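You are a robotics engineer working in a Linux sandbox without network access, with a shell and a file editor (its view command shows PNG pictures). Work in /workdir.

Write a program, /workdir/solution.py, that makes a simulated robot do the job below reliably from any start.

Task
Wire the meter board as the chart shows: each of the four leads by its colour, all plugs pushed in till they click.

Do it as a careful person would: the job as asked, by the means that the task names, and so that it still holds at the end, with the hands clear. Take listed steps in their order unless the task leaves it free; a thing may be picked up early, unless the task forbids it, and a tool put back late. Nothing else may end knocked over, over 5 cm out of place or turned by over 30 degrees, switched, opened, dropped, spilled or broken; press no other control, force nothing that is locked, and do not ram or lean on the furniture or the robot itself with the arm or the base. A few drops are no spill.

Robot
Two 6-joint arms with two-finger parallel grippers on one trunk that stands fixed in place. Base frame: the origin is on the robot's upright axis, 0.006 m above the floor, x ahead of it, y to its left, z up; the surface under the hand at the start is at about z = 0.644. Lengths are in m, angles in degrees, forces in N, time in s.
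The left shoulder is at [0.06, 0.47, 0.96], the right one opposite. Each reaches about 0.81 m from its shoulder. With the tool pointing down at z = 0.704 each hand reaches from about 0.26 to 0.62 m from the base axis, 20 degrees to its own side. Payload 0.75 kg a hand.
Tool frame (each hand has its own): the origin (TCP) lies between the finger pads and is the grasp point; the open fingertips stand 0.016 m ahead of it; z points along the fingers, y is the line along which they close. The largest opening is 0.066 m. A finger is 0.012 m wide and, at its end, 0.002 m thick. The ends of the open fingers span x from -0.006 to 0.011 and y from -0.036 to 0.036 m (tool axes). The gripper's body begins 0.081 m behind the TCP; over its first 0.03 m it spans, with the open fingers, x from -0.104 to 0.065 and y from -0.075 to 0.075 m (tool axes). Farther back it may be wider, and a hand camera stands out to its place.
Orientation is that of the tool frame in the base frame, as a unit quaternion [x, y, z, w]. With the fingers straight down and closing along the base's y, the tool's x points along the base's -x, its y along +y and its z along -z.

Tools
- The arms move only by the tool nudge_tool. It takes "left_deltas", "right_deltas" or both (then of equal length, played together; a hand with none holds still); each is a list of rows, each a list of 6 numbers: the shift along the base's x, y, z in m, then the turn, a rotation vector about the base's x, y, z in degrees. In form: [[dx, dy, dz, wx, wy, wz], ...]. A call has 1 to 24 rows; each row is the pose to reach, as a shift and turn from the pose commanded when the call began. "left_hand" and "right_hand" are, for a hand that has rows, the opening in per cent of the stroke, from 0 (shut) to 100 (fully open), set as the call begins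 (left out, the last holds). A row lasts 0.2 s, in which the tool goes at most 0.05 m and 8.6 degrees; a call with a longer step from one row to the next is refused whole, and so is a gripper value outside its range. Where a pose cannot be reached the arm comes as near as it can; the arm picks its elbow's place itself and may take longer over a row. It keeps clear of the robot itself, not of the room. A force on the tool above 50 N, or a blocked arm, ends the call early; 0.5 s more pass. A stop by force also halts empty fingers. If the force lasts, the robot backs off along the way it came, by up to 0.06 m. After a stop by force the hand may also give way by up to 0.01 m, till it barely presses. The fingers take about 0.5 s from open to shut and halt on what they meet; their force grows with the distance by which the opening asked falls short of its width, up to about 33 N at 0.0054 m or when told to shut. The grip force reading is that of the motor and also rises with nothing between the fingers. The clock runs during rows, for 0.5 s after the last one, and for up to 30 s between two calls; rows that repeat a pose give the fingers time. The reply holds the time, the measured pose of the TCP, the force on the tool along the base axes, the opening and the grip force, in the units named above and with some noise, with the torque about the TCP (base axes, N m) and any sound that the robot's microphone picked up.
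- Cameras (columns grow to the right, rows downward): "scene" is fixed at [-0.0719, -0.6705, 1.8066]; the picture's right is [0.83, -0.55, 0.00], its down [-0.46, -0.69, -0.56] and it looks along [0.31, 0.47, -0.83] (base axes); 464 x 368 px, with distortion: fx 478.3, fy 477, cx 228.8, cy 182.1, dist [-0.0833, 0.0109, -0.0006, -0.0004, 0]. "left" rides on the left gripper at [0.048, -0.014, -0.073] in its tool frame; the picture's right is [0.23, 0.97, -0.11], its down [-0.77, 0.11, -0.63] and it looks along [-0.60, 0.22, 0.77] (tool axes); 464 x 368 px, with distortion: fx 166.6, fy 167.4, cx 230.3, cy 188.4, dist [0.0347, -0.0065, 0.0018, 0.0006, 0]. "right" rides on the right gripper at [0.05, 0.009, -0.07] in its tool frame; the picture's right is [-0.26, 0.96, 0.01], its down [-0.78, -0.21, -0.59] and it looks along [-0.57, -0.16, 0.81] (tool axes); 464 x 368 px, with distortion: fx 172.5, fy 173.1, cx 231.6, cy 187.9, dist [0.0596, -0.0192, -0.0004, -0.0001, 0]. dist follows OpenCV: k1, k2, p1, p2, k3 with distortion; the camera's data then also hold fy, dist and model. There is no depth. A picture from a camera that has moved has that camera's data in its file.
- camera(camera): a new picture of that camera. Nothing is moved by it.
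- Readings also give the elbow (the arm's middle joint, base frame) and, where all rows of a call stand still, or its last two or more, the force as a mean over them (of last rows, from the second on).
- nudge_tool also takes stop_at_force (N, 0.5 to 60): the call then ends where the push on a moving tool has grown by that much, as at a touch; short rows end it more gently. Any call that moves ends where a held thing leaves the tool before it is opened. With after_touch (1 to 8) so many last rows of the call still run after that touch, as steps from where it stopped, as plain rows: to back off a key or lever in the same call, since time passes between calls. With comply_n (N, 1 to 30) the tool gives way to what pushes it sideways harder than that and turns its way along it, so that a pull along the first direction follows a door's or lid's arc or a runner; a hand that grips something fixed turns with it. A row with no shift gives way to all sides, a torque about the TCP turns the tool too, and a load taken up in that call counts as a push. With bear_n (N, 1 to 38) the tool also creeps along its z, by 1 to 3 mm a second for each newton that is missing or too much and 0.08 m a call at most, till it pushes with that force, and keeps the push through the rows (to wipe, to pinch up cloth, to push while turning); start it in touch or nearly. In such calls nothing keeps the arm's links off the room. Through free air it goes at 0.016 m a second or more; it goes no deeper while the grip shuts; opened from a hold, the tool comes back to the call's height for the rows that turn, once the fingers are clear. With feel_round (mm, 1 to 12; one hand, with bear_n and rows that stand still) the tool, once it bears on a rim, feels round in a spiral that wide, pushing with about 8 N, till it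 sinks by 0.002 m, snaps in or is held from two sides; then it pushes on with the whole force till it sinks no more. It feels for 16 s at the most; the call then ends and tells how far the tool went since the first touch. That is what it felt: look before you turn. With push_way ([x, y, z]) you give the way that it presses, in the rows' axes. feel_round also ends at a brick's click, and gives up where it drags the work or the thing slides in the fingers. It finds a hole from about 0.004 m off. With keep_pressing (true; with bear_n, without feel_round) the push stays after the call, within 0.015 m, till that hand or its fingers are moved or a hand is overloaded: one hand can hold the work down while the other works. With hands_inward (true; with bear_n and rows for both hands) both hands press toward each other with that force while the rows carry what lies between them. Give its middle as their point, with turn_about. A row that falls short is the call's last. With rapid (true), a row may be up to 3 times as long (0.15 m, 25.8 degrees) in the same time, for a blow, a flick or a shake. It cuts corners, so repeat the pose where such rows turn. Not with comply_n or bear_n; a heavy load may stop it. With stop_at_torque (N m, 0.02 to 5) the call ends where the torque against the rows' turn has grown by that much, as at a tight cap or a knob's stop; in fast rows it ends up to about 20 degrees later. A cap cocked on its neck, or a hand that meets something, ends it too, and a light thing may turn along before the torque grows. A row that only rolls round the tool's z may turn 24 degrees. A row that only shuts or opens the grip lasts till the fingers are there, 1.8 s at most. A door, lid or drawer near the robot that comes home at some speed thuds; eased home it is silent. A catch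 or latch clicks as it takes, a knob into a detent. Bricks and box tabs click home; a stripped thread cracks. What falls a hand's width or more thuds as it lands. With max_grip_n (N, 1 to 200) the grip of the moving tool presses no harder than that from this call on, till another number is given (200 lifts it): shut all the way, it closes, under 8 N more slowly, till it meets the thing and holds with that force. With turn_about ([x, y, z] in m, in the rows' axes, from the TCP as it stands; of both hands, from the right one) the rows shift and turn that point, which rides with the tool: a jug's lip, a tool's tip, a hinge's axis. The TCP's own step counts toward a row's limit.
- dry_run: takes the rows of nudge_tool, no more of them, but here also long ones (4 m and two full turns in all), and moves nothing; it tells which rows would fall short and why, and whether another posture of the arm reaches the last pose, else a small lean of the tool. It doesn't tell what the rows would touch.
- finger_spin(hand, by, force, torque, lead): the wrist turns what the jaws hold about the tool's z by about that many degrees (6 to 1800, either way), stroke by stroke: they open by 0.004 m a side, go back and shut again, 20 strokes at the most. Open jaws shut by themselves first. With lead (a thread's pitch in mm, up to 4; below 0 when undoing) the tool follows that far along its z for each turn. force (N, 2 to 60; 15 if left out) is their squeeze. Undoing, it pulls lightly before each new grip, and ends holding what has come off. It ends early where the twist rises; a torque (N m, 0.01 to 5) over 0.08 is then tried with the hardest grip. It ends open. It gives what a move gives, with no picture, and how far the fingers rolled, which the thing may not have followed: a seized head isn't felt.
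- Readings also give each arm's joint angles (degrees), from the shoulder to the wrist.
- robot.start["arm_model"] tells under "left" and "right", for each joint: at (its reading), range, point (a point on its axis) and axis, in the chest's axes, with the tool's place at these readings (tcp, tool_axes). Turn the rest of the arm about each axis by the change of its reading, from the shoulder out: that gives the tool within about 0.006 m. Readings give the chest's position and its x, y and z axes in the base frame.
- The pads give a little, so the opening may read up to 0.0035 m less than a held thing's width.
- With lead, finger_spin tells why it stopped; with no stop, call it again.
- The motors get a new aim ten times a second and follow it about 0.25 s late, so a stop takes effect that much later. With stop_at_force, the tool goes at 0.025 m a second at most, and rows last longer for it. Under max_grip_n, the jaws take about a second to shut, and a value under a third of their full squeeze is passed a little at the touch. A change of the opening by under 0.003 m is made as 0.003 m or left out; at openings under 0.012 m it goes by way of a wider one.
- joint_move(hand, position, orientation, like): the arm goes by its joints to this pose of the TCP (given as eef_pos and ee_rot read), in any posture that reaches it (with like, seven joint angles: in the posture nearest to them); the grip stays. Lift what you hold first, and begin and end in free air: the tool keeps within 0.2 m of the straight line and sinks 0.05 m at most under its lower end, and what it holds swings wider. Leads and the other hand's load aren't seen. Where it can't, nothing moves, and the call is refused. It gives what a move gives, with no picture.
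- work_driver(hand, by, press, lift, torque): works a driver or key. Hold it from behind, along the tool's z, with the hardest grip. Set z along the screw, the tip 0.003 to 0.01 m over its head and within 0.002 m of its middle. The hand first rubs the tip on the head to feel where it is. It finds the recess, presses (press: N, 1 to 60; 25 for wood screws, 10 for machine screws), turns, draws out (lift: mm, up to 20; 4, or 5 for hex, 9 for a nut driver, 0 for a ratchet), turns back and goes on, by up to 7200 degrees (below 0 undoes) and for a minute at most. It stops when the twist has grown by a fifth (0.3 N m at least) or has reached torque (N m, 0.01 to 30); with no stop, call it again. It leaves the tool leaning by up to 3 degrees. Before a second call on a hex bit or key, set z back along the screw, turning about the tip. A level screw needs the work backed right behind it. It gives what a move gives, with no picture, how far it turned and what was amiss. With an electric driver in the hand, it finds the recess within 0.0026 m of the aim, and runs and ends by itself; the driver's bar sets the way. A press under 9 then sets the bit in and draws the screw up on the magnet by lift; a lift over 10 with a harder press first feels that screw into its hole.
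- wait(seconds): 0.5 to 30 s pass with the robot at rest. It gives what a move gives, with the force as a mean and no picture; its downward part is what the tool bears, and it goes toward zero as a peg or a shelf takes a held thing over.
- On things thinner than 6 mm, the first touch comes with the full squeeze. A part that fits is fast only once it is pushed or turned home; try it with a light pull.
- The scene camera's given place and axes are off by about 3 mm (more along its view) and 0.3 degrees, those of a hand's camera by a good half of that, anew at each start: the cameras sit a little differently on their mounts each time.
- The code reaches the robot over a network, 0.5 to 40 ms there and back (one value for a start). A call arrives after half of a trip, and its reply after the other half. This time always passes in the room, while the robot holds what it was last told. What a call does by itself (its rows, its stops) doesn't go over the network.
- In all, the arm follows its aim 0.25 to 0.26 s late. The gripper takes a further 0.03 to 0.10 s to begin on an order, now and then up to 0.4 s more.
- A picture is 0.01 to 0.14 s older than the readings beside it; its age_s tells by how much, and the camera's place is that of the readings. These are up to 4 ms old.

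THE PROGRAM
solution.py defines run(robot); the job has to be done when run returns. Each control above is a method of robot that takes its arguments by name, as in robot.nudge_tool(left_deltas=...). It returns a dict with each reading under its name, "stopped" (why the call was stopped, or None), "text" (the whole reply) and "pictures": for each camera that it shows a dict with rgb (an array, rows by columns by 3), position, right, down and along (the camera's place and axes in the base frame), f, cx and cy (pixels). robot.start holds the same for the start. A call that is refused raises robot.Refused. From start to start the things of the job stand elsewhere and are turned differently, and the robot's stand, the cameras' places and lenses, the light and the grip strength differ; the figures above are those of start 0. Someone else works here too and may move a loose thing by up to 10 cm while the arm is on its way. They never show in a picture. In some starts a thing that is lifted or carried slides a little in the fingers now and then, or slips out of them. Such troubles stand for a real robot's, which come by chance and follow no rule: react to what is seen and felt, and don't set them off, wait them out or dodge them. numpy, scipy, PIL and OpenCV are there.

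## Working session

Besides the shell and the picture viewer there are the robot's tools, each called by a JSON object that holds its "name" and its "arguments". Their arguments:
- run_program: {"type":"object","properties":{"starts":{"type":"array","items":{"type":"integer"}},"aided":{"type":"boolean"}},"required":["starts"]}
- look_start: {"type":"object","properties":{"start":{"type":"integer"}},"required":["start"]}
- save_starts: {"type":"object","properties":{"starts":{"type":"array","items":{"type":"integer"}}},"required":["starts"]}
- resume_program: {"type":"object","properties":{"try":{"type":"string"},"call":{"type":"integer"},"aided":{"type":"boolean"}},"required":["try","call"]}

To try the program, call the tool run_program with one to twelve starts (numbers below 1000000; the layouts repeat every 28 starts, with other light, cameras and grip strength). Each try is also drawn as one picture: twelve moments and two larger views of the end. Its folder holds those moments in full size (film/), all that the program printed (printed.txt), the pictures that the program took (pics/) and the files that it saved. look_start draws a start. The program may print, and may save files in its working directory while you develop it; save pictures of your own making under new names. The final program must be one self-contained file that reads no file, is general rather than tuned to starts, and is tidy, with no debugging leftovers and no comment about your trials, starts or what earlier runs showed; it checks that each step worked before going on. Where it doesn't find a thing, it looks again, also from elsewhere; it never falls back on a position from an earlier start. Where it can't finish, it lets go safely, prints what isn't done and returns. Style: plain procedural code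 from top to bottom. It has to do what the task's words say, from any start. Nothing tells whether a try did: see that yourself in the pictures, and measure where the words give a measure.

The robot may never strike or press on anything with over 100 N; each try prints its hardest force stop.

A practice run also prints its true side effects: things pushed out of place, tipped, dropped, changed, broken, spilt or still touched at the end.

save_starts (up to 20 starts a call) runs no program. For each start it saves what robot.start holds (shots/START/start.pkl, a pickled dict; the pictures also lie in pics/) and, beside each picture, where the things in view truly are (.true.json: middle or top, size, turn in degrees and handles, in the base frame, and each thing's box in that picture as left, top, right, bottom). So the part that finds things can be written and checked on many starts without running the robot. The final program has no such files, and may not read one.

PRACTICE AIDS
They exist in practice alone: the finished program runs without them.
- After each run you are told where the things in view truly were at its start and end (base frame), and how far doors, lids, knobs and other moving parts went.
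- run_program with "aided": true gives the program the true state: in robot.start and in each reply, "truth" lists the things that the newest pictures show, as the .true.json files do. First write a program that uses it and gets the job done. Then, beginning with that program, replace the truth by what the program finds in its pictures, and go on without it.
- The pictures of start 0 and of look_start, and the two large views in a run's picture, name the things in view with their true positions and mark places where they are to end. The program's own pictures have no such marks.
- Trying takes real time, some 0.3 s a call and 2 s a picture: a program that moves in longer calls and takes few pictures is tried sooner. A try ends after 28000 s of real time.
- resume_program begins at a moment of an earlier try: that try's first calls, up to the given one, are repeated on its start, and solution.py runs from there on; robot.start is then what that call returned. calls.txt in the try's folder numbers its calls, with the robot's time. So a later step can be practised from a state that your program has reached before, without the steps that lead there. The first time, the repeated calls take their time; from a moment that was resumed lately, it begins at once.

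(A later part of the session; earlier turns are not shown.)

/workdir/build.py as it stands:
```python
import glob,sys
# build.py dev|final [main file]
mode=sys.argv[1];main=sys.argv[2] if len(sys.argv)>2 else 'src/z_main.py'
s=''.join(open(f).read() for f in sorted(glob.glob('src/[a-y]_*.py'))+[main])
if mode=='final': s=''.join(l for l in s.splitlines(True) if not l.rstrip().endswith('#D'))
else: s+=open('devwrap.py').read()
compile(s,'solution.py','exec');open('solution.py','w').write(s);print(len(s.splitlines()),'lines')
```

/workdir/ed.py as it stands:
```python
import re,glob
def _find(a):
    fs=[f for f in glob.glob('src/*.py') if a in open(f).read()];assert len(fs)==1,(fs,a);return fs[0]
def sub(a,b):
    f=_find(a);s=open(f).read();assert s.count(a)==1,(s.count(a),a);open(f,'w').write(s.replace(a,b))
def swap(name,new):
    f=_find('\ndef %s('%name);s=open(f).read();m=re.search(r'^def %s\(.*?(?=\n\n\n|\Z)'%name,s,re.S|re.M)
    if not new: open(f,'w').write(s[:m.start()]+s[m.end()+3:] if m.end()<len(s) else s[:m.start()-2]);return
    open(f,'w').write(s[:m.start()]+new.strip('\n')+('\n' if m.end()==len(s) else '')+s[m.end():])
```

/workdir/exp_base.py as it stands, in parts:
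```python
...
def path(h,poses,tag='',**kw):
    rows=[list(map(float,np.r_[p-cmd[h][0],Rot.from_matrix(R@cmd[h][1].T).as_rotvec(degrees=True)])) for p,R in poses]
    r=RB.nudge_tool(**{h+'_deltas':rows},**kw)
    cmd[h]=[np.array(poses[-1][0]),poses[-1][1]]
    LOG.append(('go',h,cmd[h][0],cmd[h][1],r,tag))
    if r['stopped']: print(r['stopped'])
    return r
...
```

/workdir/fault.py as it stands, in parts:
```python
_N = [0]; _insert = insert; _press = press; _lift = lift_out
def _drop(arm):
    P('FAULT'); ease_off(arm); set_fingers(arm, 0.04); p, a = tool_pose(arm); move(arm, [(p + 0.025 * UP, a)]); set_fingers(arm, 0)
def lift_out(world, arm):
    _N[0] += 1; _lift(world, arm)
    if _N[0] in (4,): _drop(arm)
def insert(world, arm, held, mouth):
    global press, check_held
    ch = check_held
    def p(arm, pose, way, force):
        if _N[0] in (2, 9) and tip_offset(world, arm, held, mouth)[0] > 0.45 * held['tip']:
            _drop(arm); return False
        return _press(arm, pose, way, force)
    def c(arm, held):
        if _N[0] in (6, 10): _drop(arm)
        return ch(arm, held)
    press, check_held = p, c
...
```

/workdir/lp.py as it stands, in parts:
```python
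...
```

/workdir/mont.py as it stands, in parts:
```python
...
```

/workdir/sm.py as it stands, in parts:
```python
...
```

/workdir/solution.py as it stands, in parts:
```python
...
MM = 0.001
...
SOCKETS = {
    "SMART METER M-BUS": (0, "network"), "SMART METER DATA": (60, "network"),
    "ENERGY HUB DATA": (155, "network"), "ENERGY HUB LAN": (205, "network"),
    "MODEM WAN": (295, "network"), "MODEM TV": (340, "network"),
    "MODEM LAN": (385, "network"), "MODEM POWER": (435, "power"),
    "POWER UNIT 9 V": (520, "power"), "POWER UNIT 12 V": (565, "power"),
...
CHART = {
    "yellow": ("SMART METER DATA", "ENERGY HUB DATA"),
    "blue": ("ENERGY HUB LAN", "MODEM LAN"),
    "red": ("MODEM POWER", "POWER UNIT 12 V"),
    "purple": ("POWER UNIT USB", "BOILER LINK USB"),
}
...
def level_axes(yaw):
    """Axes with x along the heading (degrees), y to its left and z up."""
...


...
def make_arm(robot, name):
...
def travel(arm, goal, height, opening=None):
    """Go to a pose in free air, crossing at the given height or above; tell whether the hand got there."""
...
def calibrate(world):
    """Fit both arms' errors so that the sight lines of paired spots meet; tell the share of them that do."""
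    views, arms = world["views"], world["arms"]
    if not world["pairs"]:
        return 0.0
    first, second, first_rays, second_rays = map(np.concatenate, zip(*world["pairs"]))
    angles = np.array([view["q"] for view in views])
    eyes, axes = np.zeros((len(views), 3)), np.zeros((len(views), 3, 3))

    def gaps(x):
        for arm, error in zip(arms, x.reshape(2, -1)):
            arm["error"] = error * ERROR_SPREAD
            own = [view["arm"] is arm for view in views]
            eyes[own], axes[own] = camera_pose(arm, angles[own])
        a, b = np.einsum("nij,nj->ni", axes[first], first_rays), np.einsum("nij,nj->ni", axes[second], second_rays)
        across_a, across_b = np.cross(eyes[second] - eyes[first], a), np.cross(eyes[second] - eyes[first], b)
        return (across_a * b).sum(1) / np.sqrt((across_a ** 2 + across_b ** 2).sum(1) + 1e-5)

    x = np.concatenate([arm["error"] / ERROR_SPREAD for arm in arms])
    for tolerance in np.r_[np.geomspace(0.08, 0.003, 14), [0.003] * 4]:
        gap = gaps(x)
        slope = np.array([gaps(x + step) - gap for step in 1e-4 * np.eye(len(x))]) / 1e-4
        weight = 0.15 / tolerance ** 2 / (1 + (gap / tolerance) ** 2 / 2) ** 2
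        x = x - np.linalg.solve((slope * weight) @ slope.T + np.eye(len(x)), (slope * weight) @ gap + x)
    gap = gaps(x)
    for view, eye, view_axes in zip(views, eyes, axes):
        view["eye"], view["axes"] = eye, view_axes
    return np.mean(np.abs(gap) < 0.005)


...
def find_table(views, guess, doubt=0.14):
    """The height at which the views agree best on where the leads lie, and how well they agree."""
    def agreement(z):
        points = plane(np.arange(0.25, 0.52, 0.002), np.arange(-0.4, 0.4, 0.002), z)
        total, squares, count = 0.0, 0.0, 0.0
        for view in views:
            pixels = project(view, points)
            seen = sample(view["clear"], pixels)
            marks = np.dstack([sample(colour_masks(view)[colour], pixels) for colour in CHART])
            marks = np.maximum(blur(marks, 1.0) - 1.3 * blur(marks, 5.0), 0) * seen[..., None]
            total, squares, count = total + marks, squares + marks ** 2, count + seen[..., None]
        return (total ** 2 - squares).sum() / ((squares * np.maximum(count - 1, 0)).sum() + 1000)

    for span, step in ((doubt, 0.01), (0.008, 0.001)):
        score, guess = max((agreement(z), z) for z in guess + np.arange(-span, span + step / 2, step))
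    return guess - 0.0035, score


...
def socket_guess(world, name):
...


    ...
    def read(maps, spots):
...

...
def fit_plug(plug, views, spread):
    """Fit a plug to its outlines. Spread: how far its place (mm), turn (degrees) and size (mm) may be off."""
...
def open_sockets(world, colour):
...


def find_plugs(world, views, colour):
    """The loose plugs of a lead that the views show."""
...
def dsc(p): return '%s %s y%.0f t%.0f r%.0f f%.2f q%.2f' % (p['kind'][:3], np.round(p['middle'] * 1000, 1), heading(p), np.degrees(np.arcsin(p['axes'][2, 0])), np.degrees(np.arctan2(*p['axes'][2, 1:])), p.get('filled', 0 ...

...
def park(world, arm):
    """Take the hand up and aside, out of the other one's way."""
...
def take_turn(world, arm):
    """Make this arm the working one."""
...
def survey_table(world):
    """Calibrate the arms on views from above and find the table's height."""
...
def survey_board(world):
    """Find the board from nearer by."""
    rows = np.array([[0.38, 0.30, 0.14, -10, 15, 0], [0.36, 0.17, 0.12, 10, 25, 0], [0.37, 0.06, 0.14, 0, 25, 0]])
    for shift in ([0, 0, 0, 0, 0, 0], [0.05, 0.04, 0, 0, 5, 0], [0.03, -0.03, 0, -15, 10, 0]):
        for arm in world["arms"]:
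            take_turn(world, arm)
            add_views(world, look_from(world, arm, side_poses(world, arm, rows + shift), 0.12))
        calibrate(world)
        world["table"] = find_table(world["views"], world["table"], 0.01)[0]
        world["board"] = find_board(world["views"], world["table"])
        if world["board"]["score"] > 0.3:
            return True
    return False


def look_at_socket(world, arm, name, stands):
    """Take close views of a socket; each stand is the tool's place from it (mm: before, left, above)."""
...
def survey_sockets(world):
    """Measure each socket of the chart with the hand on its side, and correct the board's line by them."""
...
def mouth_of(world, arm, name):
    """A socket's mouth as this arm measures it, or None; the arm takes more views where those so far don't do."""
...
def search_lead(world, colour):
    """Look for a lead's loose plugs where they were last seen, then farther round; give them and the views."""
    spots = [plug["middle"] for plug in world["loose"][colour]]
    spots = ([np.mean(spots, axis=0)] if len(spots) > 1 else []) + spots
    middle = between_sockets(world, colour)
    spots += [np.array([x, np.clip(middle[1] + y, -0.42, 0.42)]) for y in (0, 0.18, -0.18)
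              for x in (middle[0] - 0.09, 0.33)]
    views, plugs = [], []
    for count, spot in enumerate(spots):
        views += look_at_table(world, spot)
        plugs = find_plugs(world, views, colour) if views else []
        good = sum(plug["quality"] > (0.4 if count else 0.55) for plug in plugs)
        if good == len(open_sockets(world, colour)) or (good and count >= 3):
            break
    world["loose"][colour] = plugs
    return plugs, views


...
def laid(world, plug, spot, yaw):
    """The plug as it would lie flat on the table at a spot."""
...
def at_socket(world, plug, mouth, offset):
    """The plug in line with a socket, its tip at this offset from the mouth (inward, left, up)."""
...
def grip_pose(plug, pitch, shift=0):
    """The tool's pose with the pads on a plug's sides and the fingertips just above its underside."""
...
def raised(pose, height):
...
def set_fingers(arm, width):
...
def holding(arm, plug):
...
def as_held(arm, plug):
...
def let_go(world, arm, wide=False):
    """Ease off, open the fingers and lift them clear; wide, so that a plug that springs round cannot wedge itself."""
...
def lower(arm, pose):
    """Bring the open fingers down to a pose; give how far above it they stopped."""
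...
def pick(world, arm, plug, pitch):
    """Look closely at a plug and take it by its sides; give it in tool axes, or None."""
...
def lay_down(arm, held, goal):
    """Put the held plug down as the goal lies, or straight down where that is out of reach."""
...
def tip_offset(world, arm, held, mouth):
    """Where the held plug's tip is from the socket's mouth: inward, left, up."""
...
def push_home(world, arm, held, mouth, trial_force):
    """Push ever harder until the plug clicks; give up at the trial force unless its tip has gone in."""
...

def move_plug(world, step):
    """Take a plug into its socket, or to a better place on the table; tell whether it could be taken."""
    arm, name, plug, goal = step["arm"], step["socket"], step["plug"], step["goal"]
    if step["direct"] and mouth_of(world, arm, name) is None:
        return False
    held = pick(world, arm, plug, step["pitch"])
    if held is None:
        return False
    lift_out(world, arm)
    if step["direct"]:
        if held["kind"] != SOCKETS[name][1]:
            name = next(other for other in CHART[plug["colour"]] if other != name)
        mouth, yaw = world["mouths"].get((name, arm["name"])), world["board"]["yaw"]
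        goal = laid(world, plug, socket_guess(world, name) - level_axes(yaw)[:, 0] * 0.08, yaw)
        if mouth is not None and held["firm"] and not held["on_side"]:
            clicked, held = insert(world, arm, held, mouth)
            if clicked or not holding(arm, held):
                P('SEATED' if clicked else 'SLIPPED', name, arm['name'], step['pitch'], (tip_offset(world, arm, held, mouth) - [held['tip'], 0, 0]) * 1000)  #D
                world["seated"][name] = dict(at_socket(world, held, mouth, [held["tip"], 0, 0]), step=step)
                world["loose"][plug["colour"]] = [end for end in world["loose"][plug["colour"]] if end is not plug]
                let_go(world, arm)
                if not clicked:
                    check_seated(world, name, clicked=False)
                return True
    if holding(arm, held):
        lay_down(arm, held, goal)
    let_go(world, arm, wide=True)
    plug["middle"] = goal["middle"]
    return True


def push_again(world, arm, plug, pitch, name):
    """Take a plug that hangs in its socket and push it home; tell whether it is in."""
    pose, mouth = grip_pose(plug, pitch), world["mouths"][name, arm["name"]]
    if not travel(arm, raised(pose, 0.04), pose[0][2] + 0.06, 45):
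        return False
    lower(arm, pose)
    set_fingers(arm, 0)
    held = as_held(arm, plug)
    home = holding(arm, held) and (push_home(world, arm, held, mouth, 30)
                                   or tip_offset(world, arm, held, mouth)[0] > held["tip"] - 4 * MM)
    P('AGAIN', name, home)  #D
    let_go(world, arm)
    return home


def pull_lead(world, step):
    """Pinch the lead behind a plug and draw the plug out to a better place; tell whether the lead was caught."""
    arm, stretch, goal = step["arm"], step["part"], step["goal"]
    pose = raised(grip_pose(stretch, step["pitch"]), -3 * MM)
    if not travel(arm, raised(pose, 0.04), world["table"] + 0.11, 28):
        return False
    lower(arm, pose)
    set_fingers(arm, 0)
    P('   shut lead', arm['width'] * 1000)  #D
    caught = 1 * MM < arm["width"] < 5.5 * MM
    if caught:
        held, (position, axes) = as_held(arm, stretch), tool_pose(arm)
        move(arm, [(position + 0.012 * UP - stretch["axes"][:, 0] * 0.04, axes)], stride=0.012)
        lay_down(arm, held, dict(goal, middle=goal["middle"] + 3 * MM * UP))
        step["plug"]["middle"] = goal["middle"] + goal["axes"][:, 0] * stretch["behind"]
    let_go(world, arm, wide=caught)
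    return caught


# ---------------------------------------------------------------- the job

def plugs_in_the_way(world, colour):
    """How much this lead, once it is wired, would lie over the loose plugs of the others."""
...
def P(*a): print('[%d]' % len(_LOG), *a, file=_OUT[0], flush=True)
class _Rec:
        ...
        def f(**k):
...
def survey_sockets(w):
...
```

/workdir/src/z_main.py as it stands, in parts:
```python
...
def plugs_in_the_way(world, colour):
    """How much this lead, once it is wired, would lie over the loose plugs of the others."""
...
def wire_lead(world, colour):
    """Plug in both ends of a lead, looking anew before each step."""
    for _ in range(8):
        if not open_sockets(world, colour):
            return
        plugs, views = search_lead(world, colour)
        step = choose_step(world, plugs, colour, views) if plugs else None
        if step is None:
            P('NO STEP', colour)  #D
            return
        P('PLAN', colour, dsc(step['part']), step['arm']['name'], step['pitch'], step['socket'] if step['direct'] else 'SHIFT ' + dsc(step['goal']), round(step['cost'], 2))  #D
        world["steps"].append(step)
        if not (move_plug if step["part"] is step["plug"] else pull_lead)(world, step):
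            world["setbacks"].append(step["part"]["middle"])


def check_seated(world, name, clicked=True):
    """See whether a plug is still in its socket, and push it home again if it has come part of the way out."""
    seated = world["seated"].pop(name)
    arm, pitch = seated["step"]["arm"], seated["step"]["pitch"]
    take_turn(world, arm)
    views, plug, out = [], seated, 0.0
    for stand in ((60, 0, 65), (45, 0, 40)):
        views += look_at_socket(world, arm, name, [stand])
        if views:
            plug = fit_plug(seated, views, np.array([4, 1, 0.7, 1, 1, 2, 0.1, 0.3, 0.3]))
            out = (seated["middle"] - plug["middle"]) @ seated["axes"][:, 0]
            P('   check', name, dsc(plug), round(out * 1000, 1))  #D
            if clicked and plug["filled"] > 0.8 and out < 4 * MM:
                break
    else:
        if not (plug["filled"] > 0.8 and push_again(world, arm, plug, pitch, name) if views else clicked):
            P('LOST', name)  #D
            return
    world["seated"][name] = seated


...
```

```bash
cd /workdir && python3 sm.py 014; grep -B6 "AGAIN" runs/014_start0/out.txt | cut -c1-150; awk -F'[][]' '$2>=400' runs/014_start13/out.txt | grep -v "push\|near\|dry_run" | cut -c1-200 | head -50
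```

```text
0: pR7@110vg..+ pR7@144vg.<FAULT><SLIPPED>v<AGAIN> rR12@191vg..+ rR17@225vvg<FAULT><SLIPPED><LOST> rR22@256vvg.+ bL22@287vvg<FAULT><SLIPPED><LOST> bL27@318vg.+ bR30D@347vg bR17@363vg...+ yL22@406vg.<FAULT><SLIPPED>v<AGAIN> yL17@453vg<FAULT><SLIPPED><LOST> yL12@483vg.+ t547
4: pR12@110vg.+ pR7@139vg.+ rR22@165vg.+ rR0D@193vg rR12@209vg<FAULT><SLIPPED><LOST> rR17@240vg.+ bL12@271vg<FAULT><SLIPPED><LOST> bL22@302vg.+ bL20S@332vg bR22@354vg.<FAULT><SLIPPED>v<AGAIN> yL7@404vg<FAULT><SLIPPED><LOST> yL22@434vg.+ yL32@462vg.+ t526
5: rR22@110vg.+ rR27@143vvg.+ pR22@173vg..+ pR17@209vg<FAULT><SLIPPED><LOST> pR12@239vg.+ bR32@272vvg<FAULT><SLIPPED><LOST> bL22@313vg.+ bR27@343vg.+ yL12@373vg.<FAULT><SLIPPED>v<AGAIN> yL12@424vg<FAULT><SLIPPED><LOST> yL17@454vg.+ t547
8: yL22@111vg.+ yL27@140vg.<FAULT><SLIPPED>v<AGAIN> bL22@187vg.+ bL32@218vg<FAULT><SLIPPED><LOST> bL27@248vvg.+ pR22@281vg<FAULT><SLIPPED><LOST> pR17@314vg.+ pR22@342vg.+ rR27@369vg.<FAULT><SLIPPED>vv<AGAIN> rR47@422vg<FAULT><SLIPPED><LOST> rR42@459vg.+v<AGAIN> t523
9: pR0S@110vg pR22@131vg..<FAULT><SLIPPED>v<AGAIN> pR12@192vg..+ rR17@226vg<FAULT><SLIPPED><LOST> rR22@257vg.+ rR17@284vg<FAULT><SLIPPED><LOST> rR27@314vg.+ bR22@348vg.+ bL22@378vg.<FAULT><SLIPPED>v<AGAIN> yL12@426vg<FAULT><SLIPPED><LOST> yL17@457vg.+ yL17@484vg.+ t503
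13: yL7@108vg.+ yL7@139vg.<FAULT><SLIPPED>v<AGAIN> pR7@192vg..+ pR7@225vg<FAULT><SLIPPED><LOST> pR12@258vg.+ rR22@286vg<FAULT><SLIPPED><LOST> rR32@320vg.+ rR32@355vg.+ bL17@388vvg.<FAULT><SLIPPED>v<AGAIN> bL27@455vg<FAULT><SLIPPED><LOST> NOSTEP-b@502 NOSTEP-b@549 NOSTEP-b@596 t592
[179]    down [ 0.14 -1.19 -0.36] [-4.8 -2.5  3.9]
[181]       push 4.0 [4.26 0.57 0.14] [-16.   -3.2   9.1] False
[182]       push 8.0 [ 5.15  0.9  -0.16] [-20.1  -4.    9.9] False
[183]       push 12.0 [7.31 0.81 0.22] [-21.   -3.    7.1] False
[184] >> nudge_tool ['heard: snap']
[184]       push 13.5 [ 8.97  0.65 -0.08] [-21.7  -1.    6.4] True
[184] AGAIN POWER UNIT USB True
--
[436]    check ENERGY HUB DATA net [466.1 120.  680.3] y-2 t0 r-0 f0.99 q0.78 4.8
[439]    check ENERGY HUB DATA net [465.8 119.9 680.6] y-2 t0 r-1 f0.99 q0.83 5.1
[442]    down [-1.76 -1.08  0.56] [-4.5  5.   5. ]
[445]       push 4.0 [ 8.26 -0.68  0.48] [-11.8   7.1   4.7] False
[446] >> nudge_tool ['heard: snap']
[446]       push 8.0 [ 9.85 -0.39  0.73] [-13.6   3.6   4.2] True
[446] AGAIN ENERGY HUB DATA True
[400] socket ENERGY HUB LAN [0.   0.   1.75] 7 7 [0.96 0.   0.96 0.94 0.94 0.94]
[403]    close net [291.4 106.4 667.1] y49 t0 r3 f0.99 q0.79 [26.02 15.6  13.79] False
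[406]    close net [291.6 106.6 666.8] y49 t0 r0 f0.99 q0.83 [25.95 15.48 13.79] False
[406]    grip 0.047619047619047616 0 [2. 8.]
[408]    down [-0.47 -0.57  1.81] [-5.5  9.  10. ]
[409]    down [0.29 0.46 1.88] [-5.5  7.8 10.4]
[411]    shut 15.76 network False net [291.6 106.6 666.9] y49 t-0 r0 f0.99 q0.82 [ 1.94  2.69 13.26]
[416]    wide net [443.4 182.8 699.3] y-2 t-0 r-0 f0.99 q0.57 | net [442.5 182.7 699.9] y-2 t2 r-0 f0.99 q0.71
[416]    held net [443.6 182.9 698.8] y-2 t2 r-0 f0.99 q0.71 [-0.76  0.2   1.66] [0.3  0.46 0.56] [-0.   -2.15 -0.03]
[418]     touch 0 [1.4  0.35 0.03] [-6.7  5.   2.2]
[420] FAULT
[425] SLIPPED ENERGY HUB LAN left 17 [-25.97   1.16  26.16]
[431]    check ENERGY HUB LAN net [466.3 179.1 699. ] y-1 t-0 r-0 f0.95 q0.44 4.4
[434]    check ENERGY HUB LAN net [465.8 179.1 699.2] y1 t-0 r-1 f0.98 q0.58 5.0
[437]    down [ 0.82 -0.27 -0.1 ] [-5.5  4.1  4.4]
[444] >> nudge_tool ['heard: snap']
[444] AGAIN ENERGY HUB LAN True
[452]    found blue ['net [382.5 -60.2 666.2] y-44 t0 r-1 f0.99 q0.81']
[455] PLAN blue net [382.5 -60.2 666.2] y-44 t0 r-1 f0.99 q0.81 left 27 MODEM LAN 0.31
[458]    close net [382.4 -61.2 666.2] y-45 t-0 r2 f0.99 q0.71 [25.99 15.6  13.79] False
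[461]    close net [381.5 -60.4 667.8] y-45 t-0 r2 f0.99 q0.83 [25.99 15.61 13.79] False
[461]    grip 0.10863945578231292 -1 [2. 8.]
[463]    down [-0.41 -0.11  1.02] [-5.7 11.9  7. ]
[465]    shut 15.76 network False net [381.5 -60.4 667.9] y-45 t-0 r0 f0.99 q0.81 [ 0.76  2.96 13.79]
[469] FAULT
[473] SLIPPED MODEM LAN left 27 [-28.35   0.1   25.43]
[479]    check MODEM LAN net [458.7  11.2 697.3] y-2 t-0 r0 f0.02 q0.00 4.6
[482]    check MODEM LAN net [458.6  11.3 697.3] y-2 t-0 r0 f0.03 q0.00 4.7
[482] LOST MODEM LAN
[485]    found blue []
[488]    found blue []
[491]    found blue []
[494]    found blue []
[499]    found blue []
[502]    found blue []
[502] NO STEP blue
[507]    check SMART METER DATA net [475.9 318.4 697.9] y-2 t0 r0 f0.99 q0.74 0.6
[510]    check ENERGY HUB DATA net [473.1 229.  699.7] y-4 t0 r-1 f0.99 q0.68 -0.5
[513]    check ENERGY HUB LAN net [471.  180.3 699.4] y-2 t-0 r-1 f0.98 q0.71 -0.2
[518]    check MODEM POWER pow [461.1 -35.7 695.5] y-3 t-0 r-0 f0.98 q0.85 1.5
[521]    check POWER UNIT 12 V pow [ 456.2 -158.6  696.2] y-2 t-0 r0 f0.98 q0.81 0.5
[524]    check POWER UNIT USB usb [ 454.2 -201.7  696.7] y-1 t-0 r0 f0.98 q0.76 0.0
[527]    check BOILER LINK USB sma [ 448.8 -295.7  697.9] y-1 t0 r0 f0.99 q0.79 0.9
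[532]    found blue []
[535]    found blue []
[538]    found blue []
[541]    found blue []
[546]    found blue []
[549]    found blue []
[549] NO STEP blue
```

```bash
cd /workdir && python3 lp.py a 3 1 014_13 482 485 488 491 494 499 >/dev/null; grep -B14 "AGAIN" runs/014_start8/out.txt | tail -15 | cut -c1-150
```

```text
[480]       push 11.0 [10.9  0.6 -1.3] [-22.9 -13.5   0.1] True
[480] SEATED MODEM POWER right 42 [ 0.29  0.6  -1.3 ]
[488]    check SMART METER DATA net [542.8 405.3 891.4] y1 t0 r1 f0.99 q0.76 0.5
[491]    check ENERGY HUB DATA net [542.  303.6 889.6] y-2 t0 r0 f0.99 q0.76 0.5
[494]    check ENERGY HUB LAN net [541.4 249.6 890.1] y-0 t-0 r0 f0.98 q0.72 0.2
[497]    check MODEM LAN net [542.2  56.5 892.8] y-0 t-1 r-1 f0.99 q0.80 -1.8
[502]    check MODEM POWER pow [544.3   1.4 890.4] y-3 t-0 r-0 f0.96 q0.61 -1.1
[505]    check POWER UNIT 12 V pow [ 536.  -137.5  892.2] y1 t-0 r0 f0.99 q0.80 5.3
[508]    check POWER UNIT 12 V pow [ 535.2 -137.6  892.6] y-0 t0 r-0 f0.99 q0.84 6.0
[511]    down [-0.2 -2.4 -0.6] [0.1 2.2 3.6]
[513]       push 4.0 [4.27 0.62 0.38] [-16.3  -8.   -0.2] False
[514]       push 8.0 [4.88 0.84 0.36] [-22.3 -10.9   0.9] False
[515] >> nudge_tool ['heard: snap']
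[515]       push 12.0 [7.58 0.7  0.6 ] [-20.2  -4.9  -0.5] True
[515] AGAIN POWER UNIT 12 V True
```

View /workdir/v/a.png

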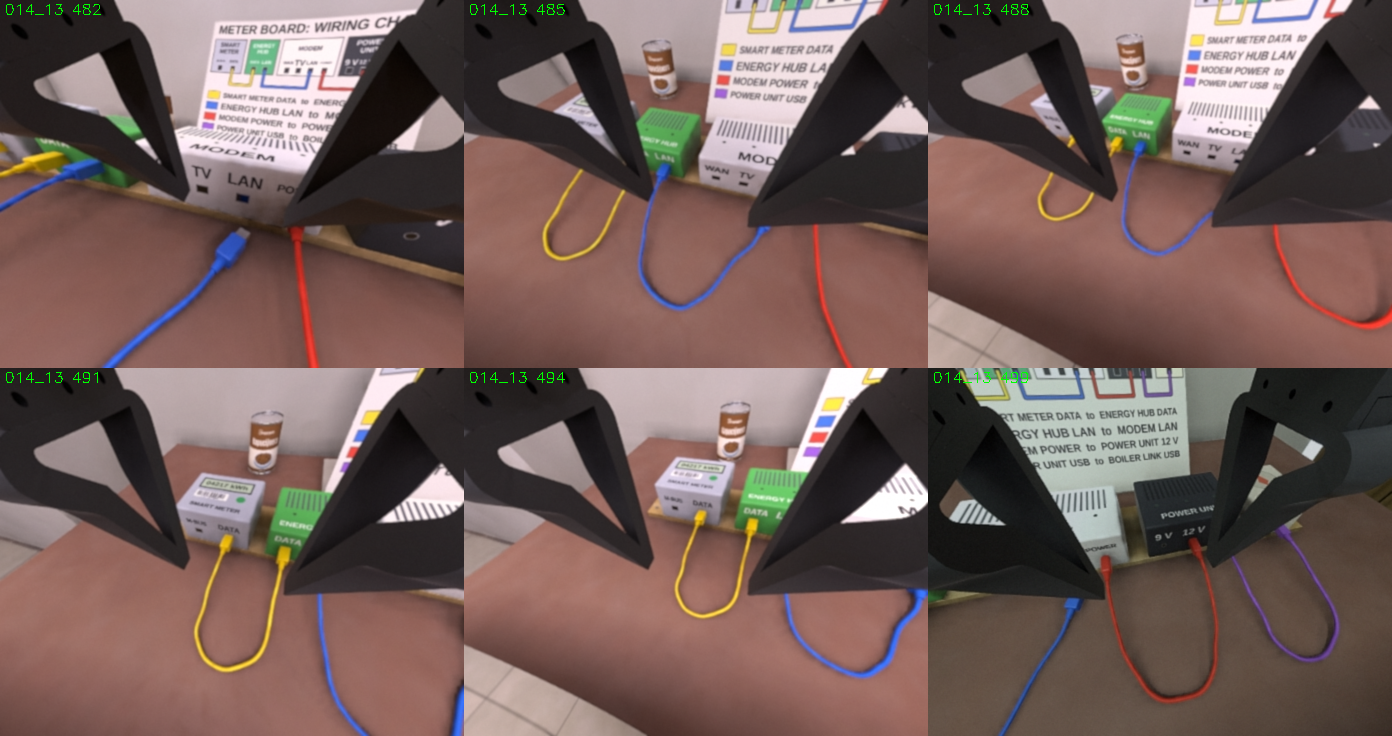

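```bash
cd /workdir && python3 tr.py 014_8 404 484 red | awk '{k=$0; sub(/.*\[\(/,"",k); if (k!=p) print; p=k}' | cut -c1-170 | head -40; awk -F'[][]' '$2>=386 && $2<=422' runs/014_start8/out.txt | cut -c1-150
```

```text
404 nudge 4 [0.5275, -0.1278, 0.9444] [0.1, 0.0, 2.7] 0.03 [([0.519, -0.056, 0.853], -4.0, 0), ([0.537, -0.135, 0.892], 0.0, 0)]
407 nudge 4 [0.5286, -0.1256, 0.9043] [-4.9, -4.5, 2.7] 0.0128 [([0.519, -0.056, 0.853], -4.0, 0), ([0.537, -0.134, 0.891], -1.0, 1)]
408 nudge 1 [0.5288, -0.126, 0.904] [-13.8, -7.4, 2.9] 0.0128 [([0.519, -0.056, 0.853], -4.0, 0), ([0.537, -0.134, 0.891], -1.0, 2)]
409 nudge 1 [0.5296, -0.1262, 0.903] [-20.0, -7.9, 4.5] 0.0128 [([0.519, -0.056, 0.853], -4.0, 0), ([0.537, -0.134, 0.891], -1.0, 3)]
410 nudge 1 [0.5301, -0.1262, 0.9023] [-26.9, -11.7, 4.0] 0.0128 [([0.519, -0.056, 0.853], -4.0, 0), ([0.537, -0.134, 0.89], -1.0, 5)]
411 nudge 1 [0.5308, -0.1265, 0.902] [-27.4, -7.3, 4.8] 0.0128 [([0.519, -0.056, 0.853], -4.0, 0), ([0.537, -0.134, 0.89], -1.0, 6)]
415 nudge 1 [0.543, -0.1269, 0.9007] [-29.7, -2.3, 1.2] 0.0128 [([0.519, -0.056, 0.853], -4.0, 0), ([0.537, -0.135, 0.89], 0.0, 6)]
417 nudge 4 [0.5432, -0.1264, 0.9012] [-1.7, -2.1, -0.8] 0.0277 [([0.519, -0.055, 0.853], -4.0, 0), ([0.537, -0.135, 0.891], 0.0, 3)]
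438 nudge 4 [0.5023, -0.0405, 0.8686] [0.1, 0.2, -0.8] 0.0128 [([0.52, -0.055, 0.854], -4.0, 0), ([0.537, -0.135, 0.891], 0.0, 3)]
439 nudge 3 [0.4896, -0.0419, 0.8958] [7.2, 9.8, -3.3] 0.0128 [([0.507, -0.056, 0.88], -4.0, 0), ([0.537, -0.135, 0.891], 0.0, 3)]
441 nudge 4 [0.4883, 0.0169, 0.9064] [0.9, 1.7, 2.6] 0.0128 [([0.506, 0.005, 0.89], 0.0, 0), ([0.537, -0.135, 0.891], 0.0, 3)]
442 nudge 3 [0.4989, 0.0173, 0.9097] [-7.9, -12.3, 0.5] 0.0128 [([0.517, 0.005, 0.894], 0.0, 0), ([0.537, -0.135, 0.891], 0.0, 3)]
444 nudge 4 [0.4989, 0.017, 0.9111] [-5.0, -8.0, -1.9] 0.0399 [([0.527, 0.002, 0.853], 15.0, 0), ([0.537, -0.135, 0.891], 0.0, 3)]
470 nudge 4 [0.4884, 0.0103, 0.8954] [8.3, 10.1, -3.0] 0.0128 [([0.501, 0.0, 0.881], 15.0, 0), ([0.537, -0.135, 0.891], 0.0, 3)]
472 nudge 6 [0.4934, 0.0147, 0.9061] [1.3, 1.3, 2.3] 0.0128 [([0.505, 0.004, 0.89], 0.0, -1), ([0.537, -0.135, 0.891], 0.0, 3)]
473 nudge 3 [0.5032, 0.0157, 0.9085] [-8.7, -12.4, -0.9] 0.0128 [([0.515, 0.006, 0.893], 0.0, -1), ([0.537, -0.135, 0.891], 0.0, 3)]
475 nudge 4 [0.5163, 0.0141, 0.9089] [-9.2, -14.0, -1.1] 0.0128 [([0.528, 0.004, 0.893], 0.0, 0), ([0.537, -0.135, 0.891], 0.0, 3)]
476 nudge 3 [0.5204, 0.0149, 0.9088] [-11.3, -15.3, 0.8] 0.0128 [([0.532, 0.005, 0.893], 0.0, -2), ([0.537, -0.135, 0.891], 0.0, 3)]
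477 nudge 1 [0.5239, 0.0147, 0.9087] [-16.5, -16.7, 0.8] 0.0128 [([0.535, 0.005, 0.893], 0.0, -2), ([0.537, -0.135, 0.891], 0.0, 3)]
478 nudge 1 [0.5255, 0.015, 0.9091] [-13.9, -5.8, 3.8] 0.0128 [([0.537, 0.005, 0.893], -1.0, -2), ([0.537, -0.135, 0.891], 0.0, 3)]
479 nudge 1 [0.5267, 0.0149, 0.9088] [-17.5, -12.7, 1.4] 0.0128 [([0.538, 0.005, 0.893], -1.0, -2), ([0.537, -0.135, 0.891], 0.0, 3)]
480 nudge 1 [0.5295, 0.0145, 0.9085] [-22.9, -13.5, 0.1] 0.0128 [([0.541, 0.005, 0.893], -1.0, -2), ([0.537, -0.135, 0.891], 0.0, 3)]
[386]       push 4.0 [2.43 0.02 0.16] [-12.5  -6.6   0. ] False
[387]       push 8.0 [ 4.27 -0.15  0.17] [-15.8  -5.2   1.3] False
[388]       push 9.5 [ 5.23 -0.13  0.25] [-19.8  -6.9   1.6] False
[388] FAULT
[392]       push 13.5 [ 4.8   1.4  28.19] [ 1.1  0.4 -4.6] False
[393] SLIPPED POWER UNIT 12 V right 27 [-24.83   2.49  28.3 ]
[399]    check POWER UNIT 12 V pow [ 535.7 -137.9  892.4] y0 t0 r0 f0.99 q0.81 5.6
[402]    check POWER UNIT 12 V pow [ 535.7 -137.6  892.5] y-0 t0 r0 f0.99 q0.82 5.5
[405]    down [ 0.4  -1.4  -1.91] [1.  2.3 3.1]
[406]    down [-0.91  1.27 -1.52] [1.2 1.1 3.4]
[408]       push 4.0 [ 4.77 -0.08 -0.06] [-13.8  -7.4   2.9] False
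[409]       push 8.0 [ 5.55 -0.32 -1.1 ] [-20.   -7.9   4.5] False
[410]       push 12.0 [ 6.06 -0.43 -1.78] [-26.9 -11.7   4. ] False
[411]       push 16.0 [ 6.73 -0.71 -2.11] [-27.4  -7.3   4.8] False
[412]       push 20.0 [ 8.52 -0.9  -2.28] [-28.7  -6.2   4.4] False
[413]       push 21.5 [11.9  -0.82 -2.46] [-31.1  -6.2   3. ] False
[414]       push 23.0 [15.4  -0.88 -2.99] [-31.1  -5.5   0.5] False
[415]       push 24.5 [19.07 -1.17 -3.2 ] [-29.7  -2.3   1.2] False
[415] AGAIN POWER UNIT 12 V True
[421]    found red ['pow [519.2 -58.7 852.6] y-5 t0 r1 f0.98 q0.77', 'pow [509.2 -58.7 852.9] y-173 t-0 r-0 f0.86 q0.33']
[422] PLAN red pow [519.2 -58.7 852.6] y-5 t0 r1 f0.98 q0.77 right 47 MODEM POWER 0.14
```

```bash
cd /workdir && cat > e1.py <<'E'
from ed import *
swap('move_plug','''
def move_plug(world, step):
    """Take a plug into its socket, or to a better place on the table; tell whether it could be taken."""
    arm, name, plug, goal = step["arm"], step["socket"], step["plug"], step["goal"]
    if step["direct"] and mouth_of(world, arm, name) is None:
        return False
    held = pick(world, arm, plug, step["pitch"])
    if held is None:
        return False
    lift_out(world, arm)
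    if step["direct"]:
        if held["kind"] != SOCKETS[name][1]:
            name = next(other for other in CHART[plug["colour"]] if other != name)
        yaw = world["board"]["yaw"]
        goal = laid(world, plug, socket_guess(world, name) - level_axes(yaw)[:, 0] * 0.08, yaw)
    plug["middle"], mouth = goal["middle"], world["mouths"].get((name, arm["name"]))
    if step["direct"] and mouth is not None and held["firm"] and not held["on_side"]:
        clicked, held = insert(world, arm, held, mouth)
        if clicked or not holding(arm, held):
            P('SEATED' if clicked else 'SLIPPED', name, arm['name'], step['pitch'], (tip_offset(world, arm, held, mouth) - [held['tip'], 0, 0]) * 1000)  #D
            let_go(world, arm)
            world["seated"][name] = dict(at_socket(world, held, mouth, [held["tip"], 0, 0]), step=step, clicked=clicked)
            if clicked or check_seated(world, name):
                world["loose"][plug["colour"]] = [end for end in world["loose"][plug["colour"]] if end is not plug]
            return True
    if holding(arm, held):
        lay_down(arm, held, goal)
    let_go(world, arm, wide=True)
    return True
''')
swap('push_again','''
def push_again(world, arm, plug, pitch, name):
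    """Take a plug that hangs in its socket and push it home; tell whether it clicked."""
    pose, mouth = grip_pose(plug, pitch), world["mouths"][name, arm["name"]]
    if not travel(arm, raised(pose, 0.04), pose[0][2] + 0.06, 45):
        return False
    lower(arm, pose)
    set_fingers(arm, 0)
    clicked = arm["clicked"] or (holding(arm, plug) and push_home(world, arm, as_held(arm, plug), mouth, 30))
    P('AGAIN', name, clicked)  #D
    let_go(world, arm)
    return clicked


def check_seated(world, name):
    """Tell whether a plug is in its socket; push it home if it has not clicked or has come part of the way out."""
    seated = world["seated"].pop(name)
    arm, pitch = seated["step"]["arm"], seated["step"]["pitch"]
    take_turn(world, arm)
    views, plug = [], None
    for stand in ((60, 0, 65), (45, 0, 40)):
        views += look_at_socket(world, arm, name, [stand])
        if views:
            plug = fit_plug(seated, views, np.array([4, 1, 0.7, 1, 1, 2, 0.1, 0.3, 0.3]))
            out = (seated["middle"] - plug["middle"]) @ seated["axes"][:, 0]
            P('   check', name, dsc(plug), round(out * 1000, 1))  #D
            if seated["clicked"] and plug["filled"] > 0.7 and out < 4 * MM:
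                break
    else:
        if views and plug["filled"] < 0.5:
            P('LOST', name)  #D
            return False
        if views:
            seated["clicked"] = push_again(world, arm, plug, pitch, name)
    world["seated"][name] = seated
    return True
''')
s=open('src/z_main.py').read()
s=s[:s.index('def check_seated')]+'''def unfinished(world):
    return [(colour, name) for colour in CHART for name in CHART[colour]
            if name not in world["seated"] or not world["seated"][name]["clicked"]]


def wire_board(world):
    """Wire the leads, the one that covers the fewest others first; then check every plug and redo what is amiss."""
    above = [view for view in world["views"] if view["eye"][2] > world["table"] + 0.16]
    world["loose"] = {colour: find_plugs(world, above, colour) for colour in CHART}
    for _ in range(4):
        waiting = list(CHART)
        while waiting:
            waiting.sort(key=lambda colour: plugs_in_the_way(world, colour))
            wire_lead(world, waiting.pop(0))
        for name in sorted(world["seated"], key=SOCKETS.get):
            check_seated(world, name)
        if not unfinished(world):
            return


def run(robot):
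    arms = [make_arm(robot, name) for name in ("left", "right")]
    world = {"arms": arms, "views": [], "pairs": [], "mouths": {}, "seated": {}, "setbacks": [], "steps": [],
             "table": min(arm["tcp"][2] for arm in arms) - 0.3}
    globals()['W'] = world  #D
    if survey_table(world) and survey_board(world) and survey_sockets(world):
        P('SURVEY', round(world['table'], 4), {k: np.round(v, 3).tolist() for k, v in world['board'].items()})  #D
        wire_board(world)
    else:
        print("The meter board was not found.")
    for arm in arms:
        park(world, arm)
    missing = [f"{colour} lead to {name}" for colour, name in unfinished(world)]
    print("Not plugged in: " + ", ".join(missing) if missing else "All four leads are plugged in.")
'''
open('src/z_main.py','w').write(s)
sub('''    spots += [np.array([x, np.clip(middle[1] + y, -0.42, 0.42)]) for y in (0, 0.18, -0.18)
              for x in (middle[0] - 0.09, 0.33)]
''','''    spots += [socket_guess(world, name) - [0.08, 0, 0] for name in open_sockets(world, colour)]
    spots += [np.array([x, middle[1] + y]) for y in (0, 0.1, -0.1, 0.2, -0.2, 0.3, -0.3)
              for x in (0.32, middle[0] - 0.09) if abs(middle[1] + y) < 0.58]
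''')
E
python3 e1.py; grep -n "def check_seated" src/*; sed -i 's/in (4,)/in (2, 7)/; s/in (2, 9)/in (4, 9)/; s/in (6, 10)/in (5, 11)/' fault.py; python3 build.py dev && cat fault.py >> solution.py
cat > ck.py <<'E'
# ck.py RUN : survey numbers etc
import sys,glob,re,numpy as np
for d in sorted(glob.glob(f'runs/{sys.argv[1]}_start*')):
    L=open(d+'/out.txt').read()
    c=[(float(m[0]),float(m[1])) for m in re.findall(r'check .* f(\S+) q\S+ (\S+)',L)][-8:]
    s=[(int(m[0]),max(map(float,m[1].split()))) for m in re.findall(r'socket .*\] (\d+) \d+ \[(.*)\]',L)][:8]
    print(d[-6:],'check',np.min(c,0),np.max(c,0)[1],'sock',np.min(s,0),re.findall(r'(?:CAL|TAB|BRD) .*',L),L.splitlines()[-1])
E
python3 - <<'E'
import sys;sys.path.insert(0,'/workdir')
import os;os.chdir('/workdir')
from ed import *
sub('''    return np.mean(np.abs(gap) < 0.005)''','''    P('cal CAL', round(np.mean(np.abs(gap) < 0.005), 2), len(gap))  #D
    return np.mean(np.abs(gap) < 0.005)''')
sub('''    return guess - 0.0035, score''','''    P('tab TAB', round(score, 2))  #D
    return guess - 0.0035, score''')
sub('''        if world["board"]["score"] > 0.3:''','''        P('brd BRD', round(world['board']['score'], 2))  #D
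        if world["board"]["score"] > 0.3:''')
E
python3 build.py dev && cat fault.py >> solution.py
```

```text
src/j_hand.py:277:def check_seated(world, name):
1597 lines
1600 lines
```

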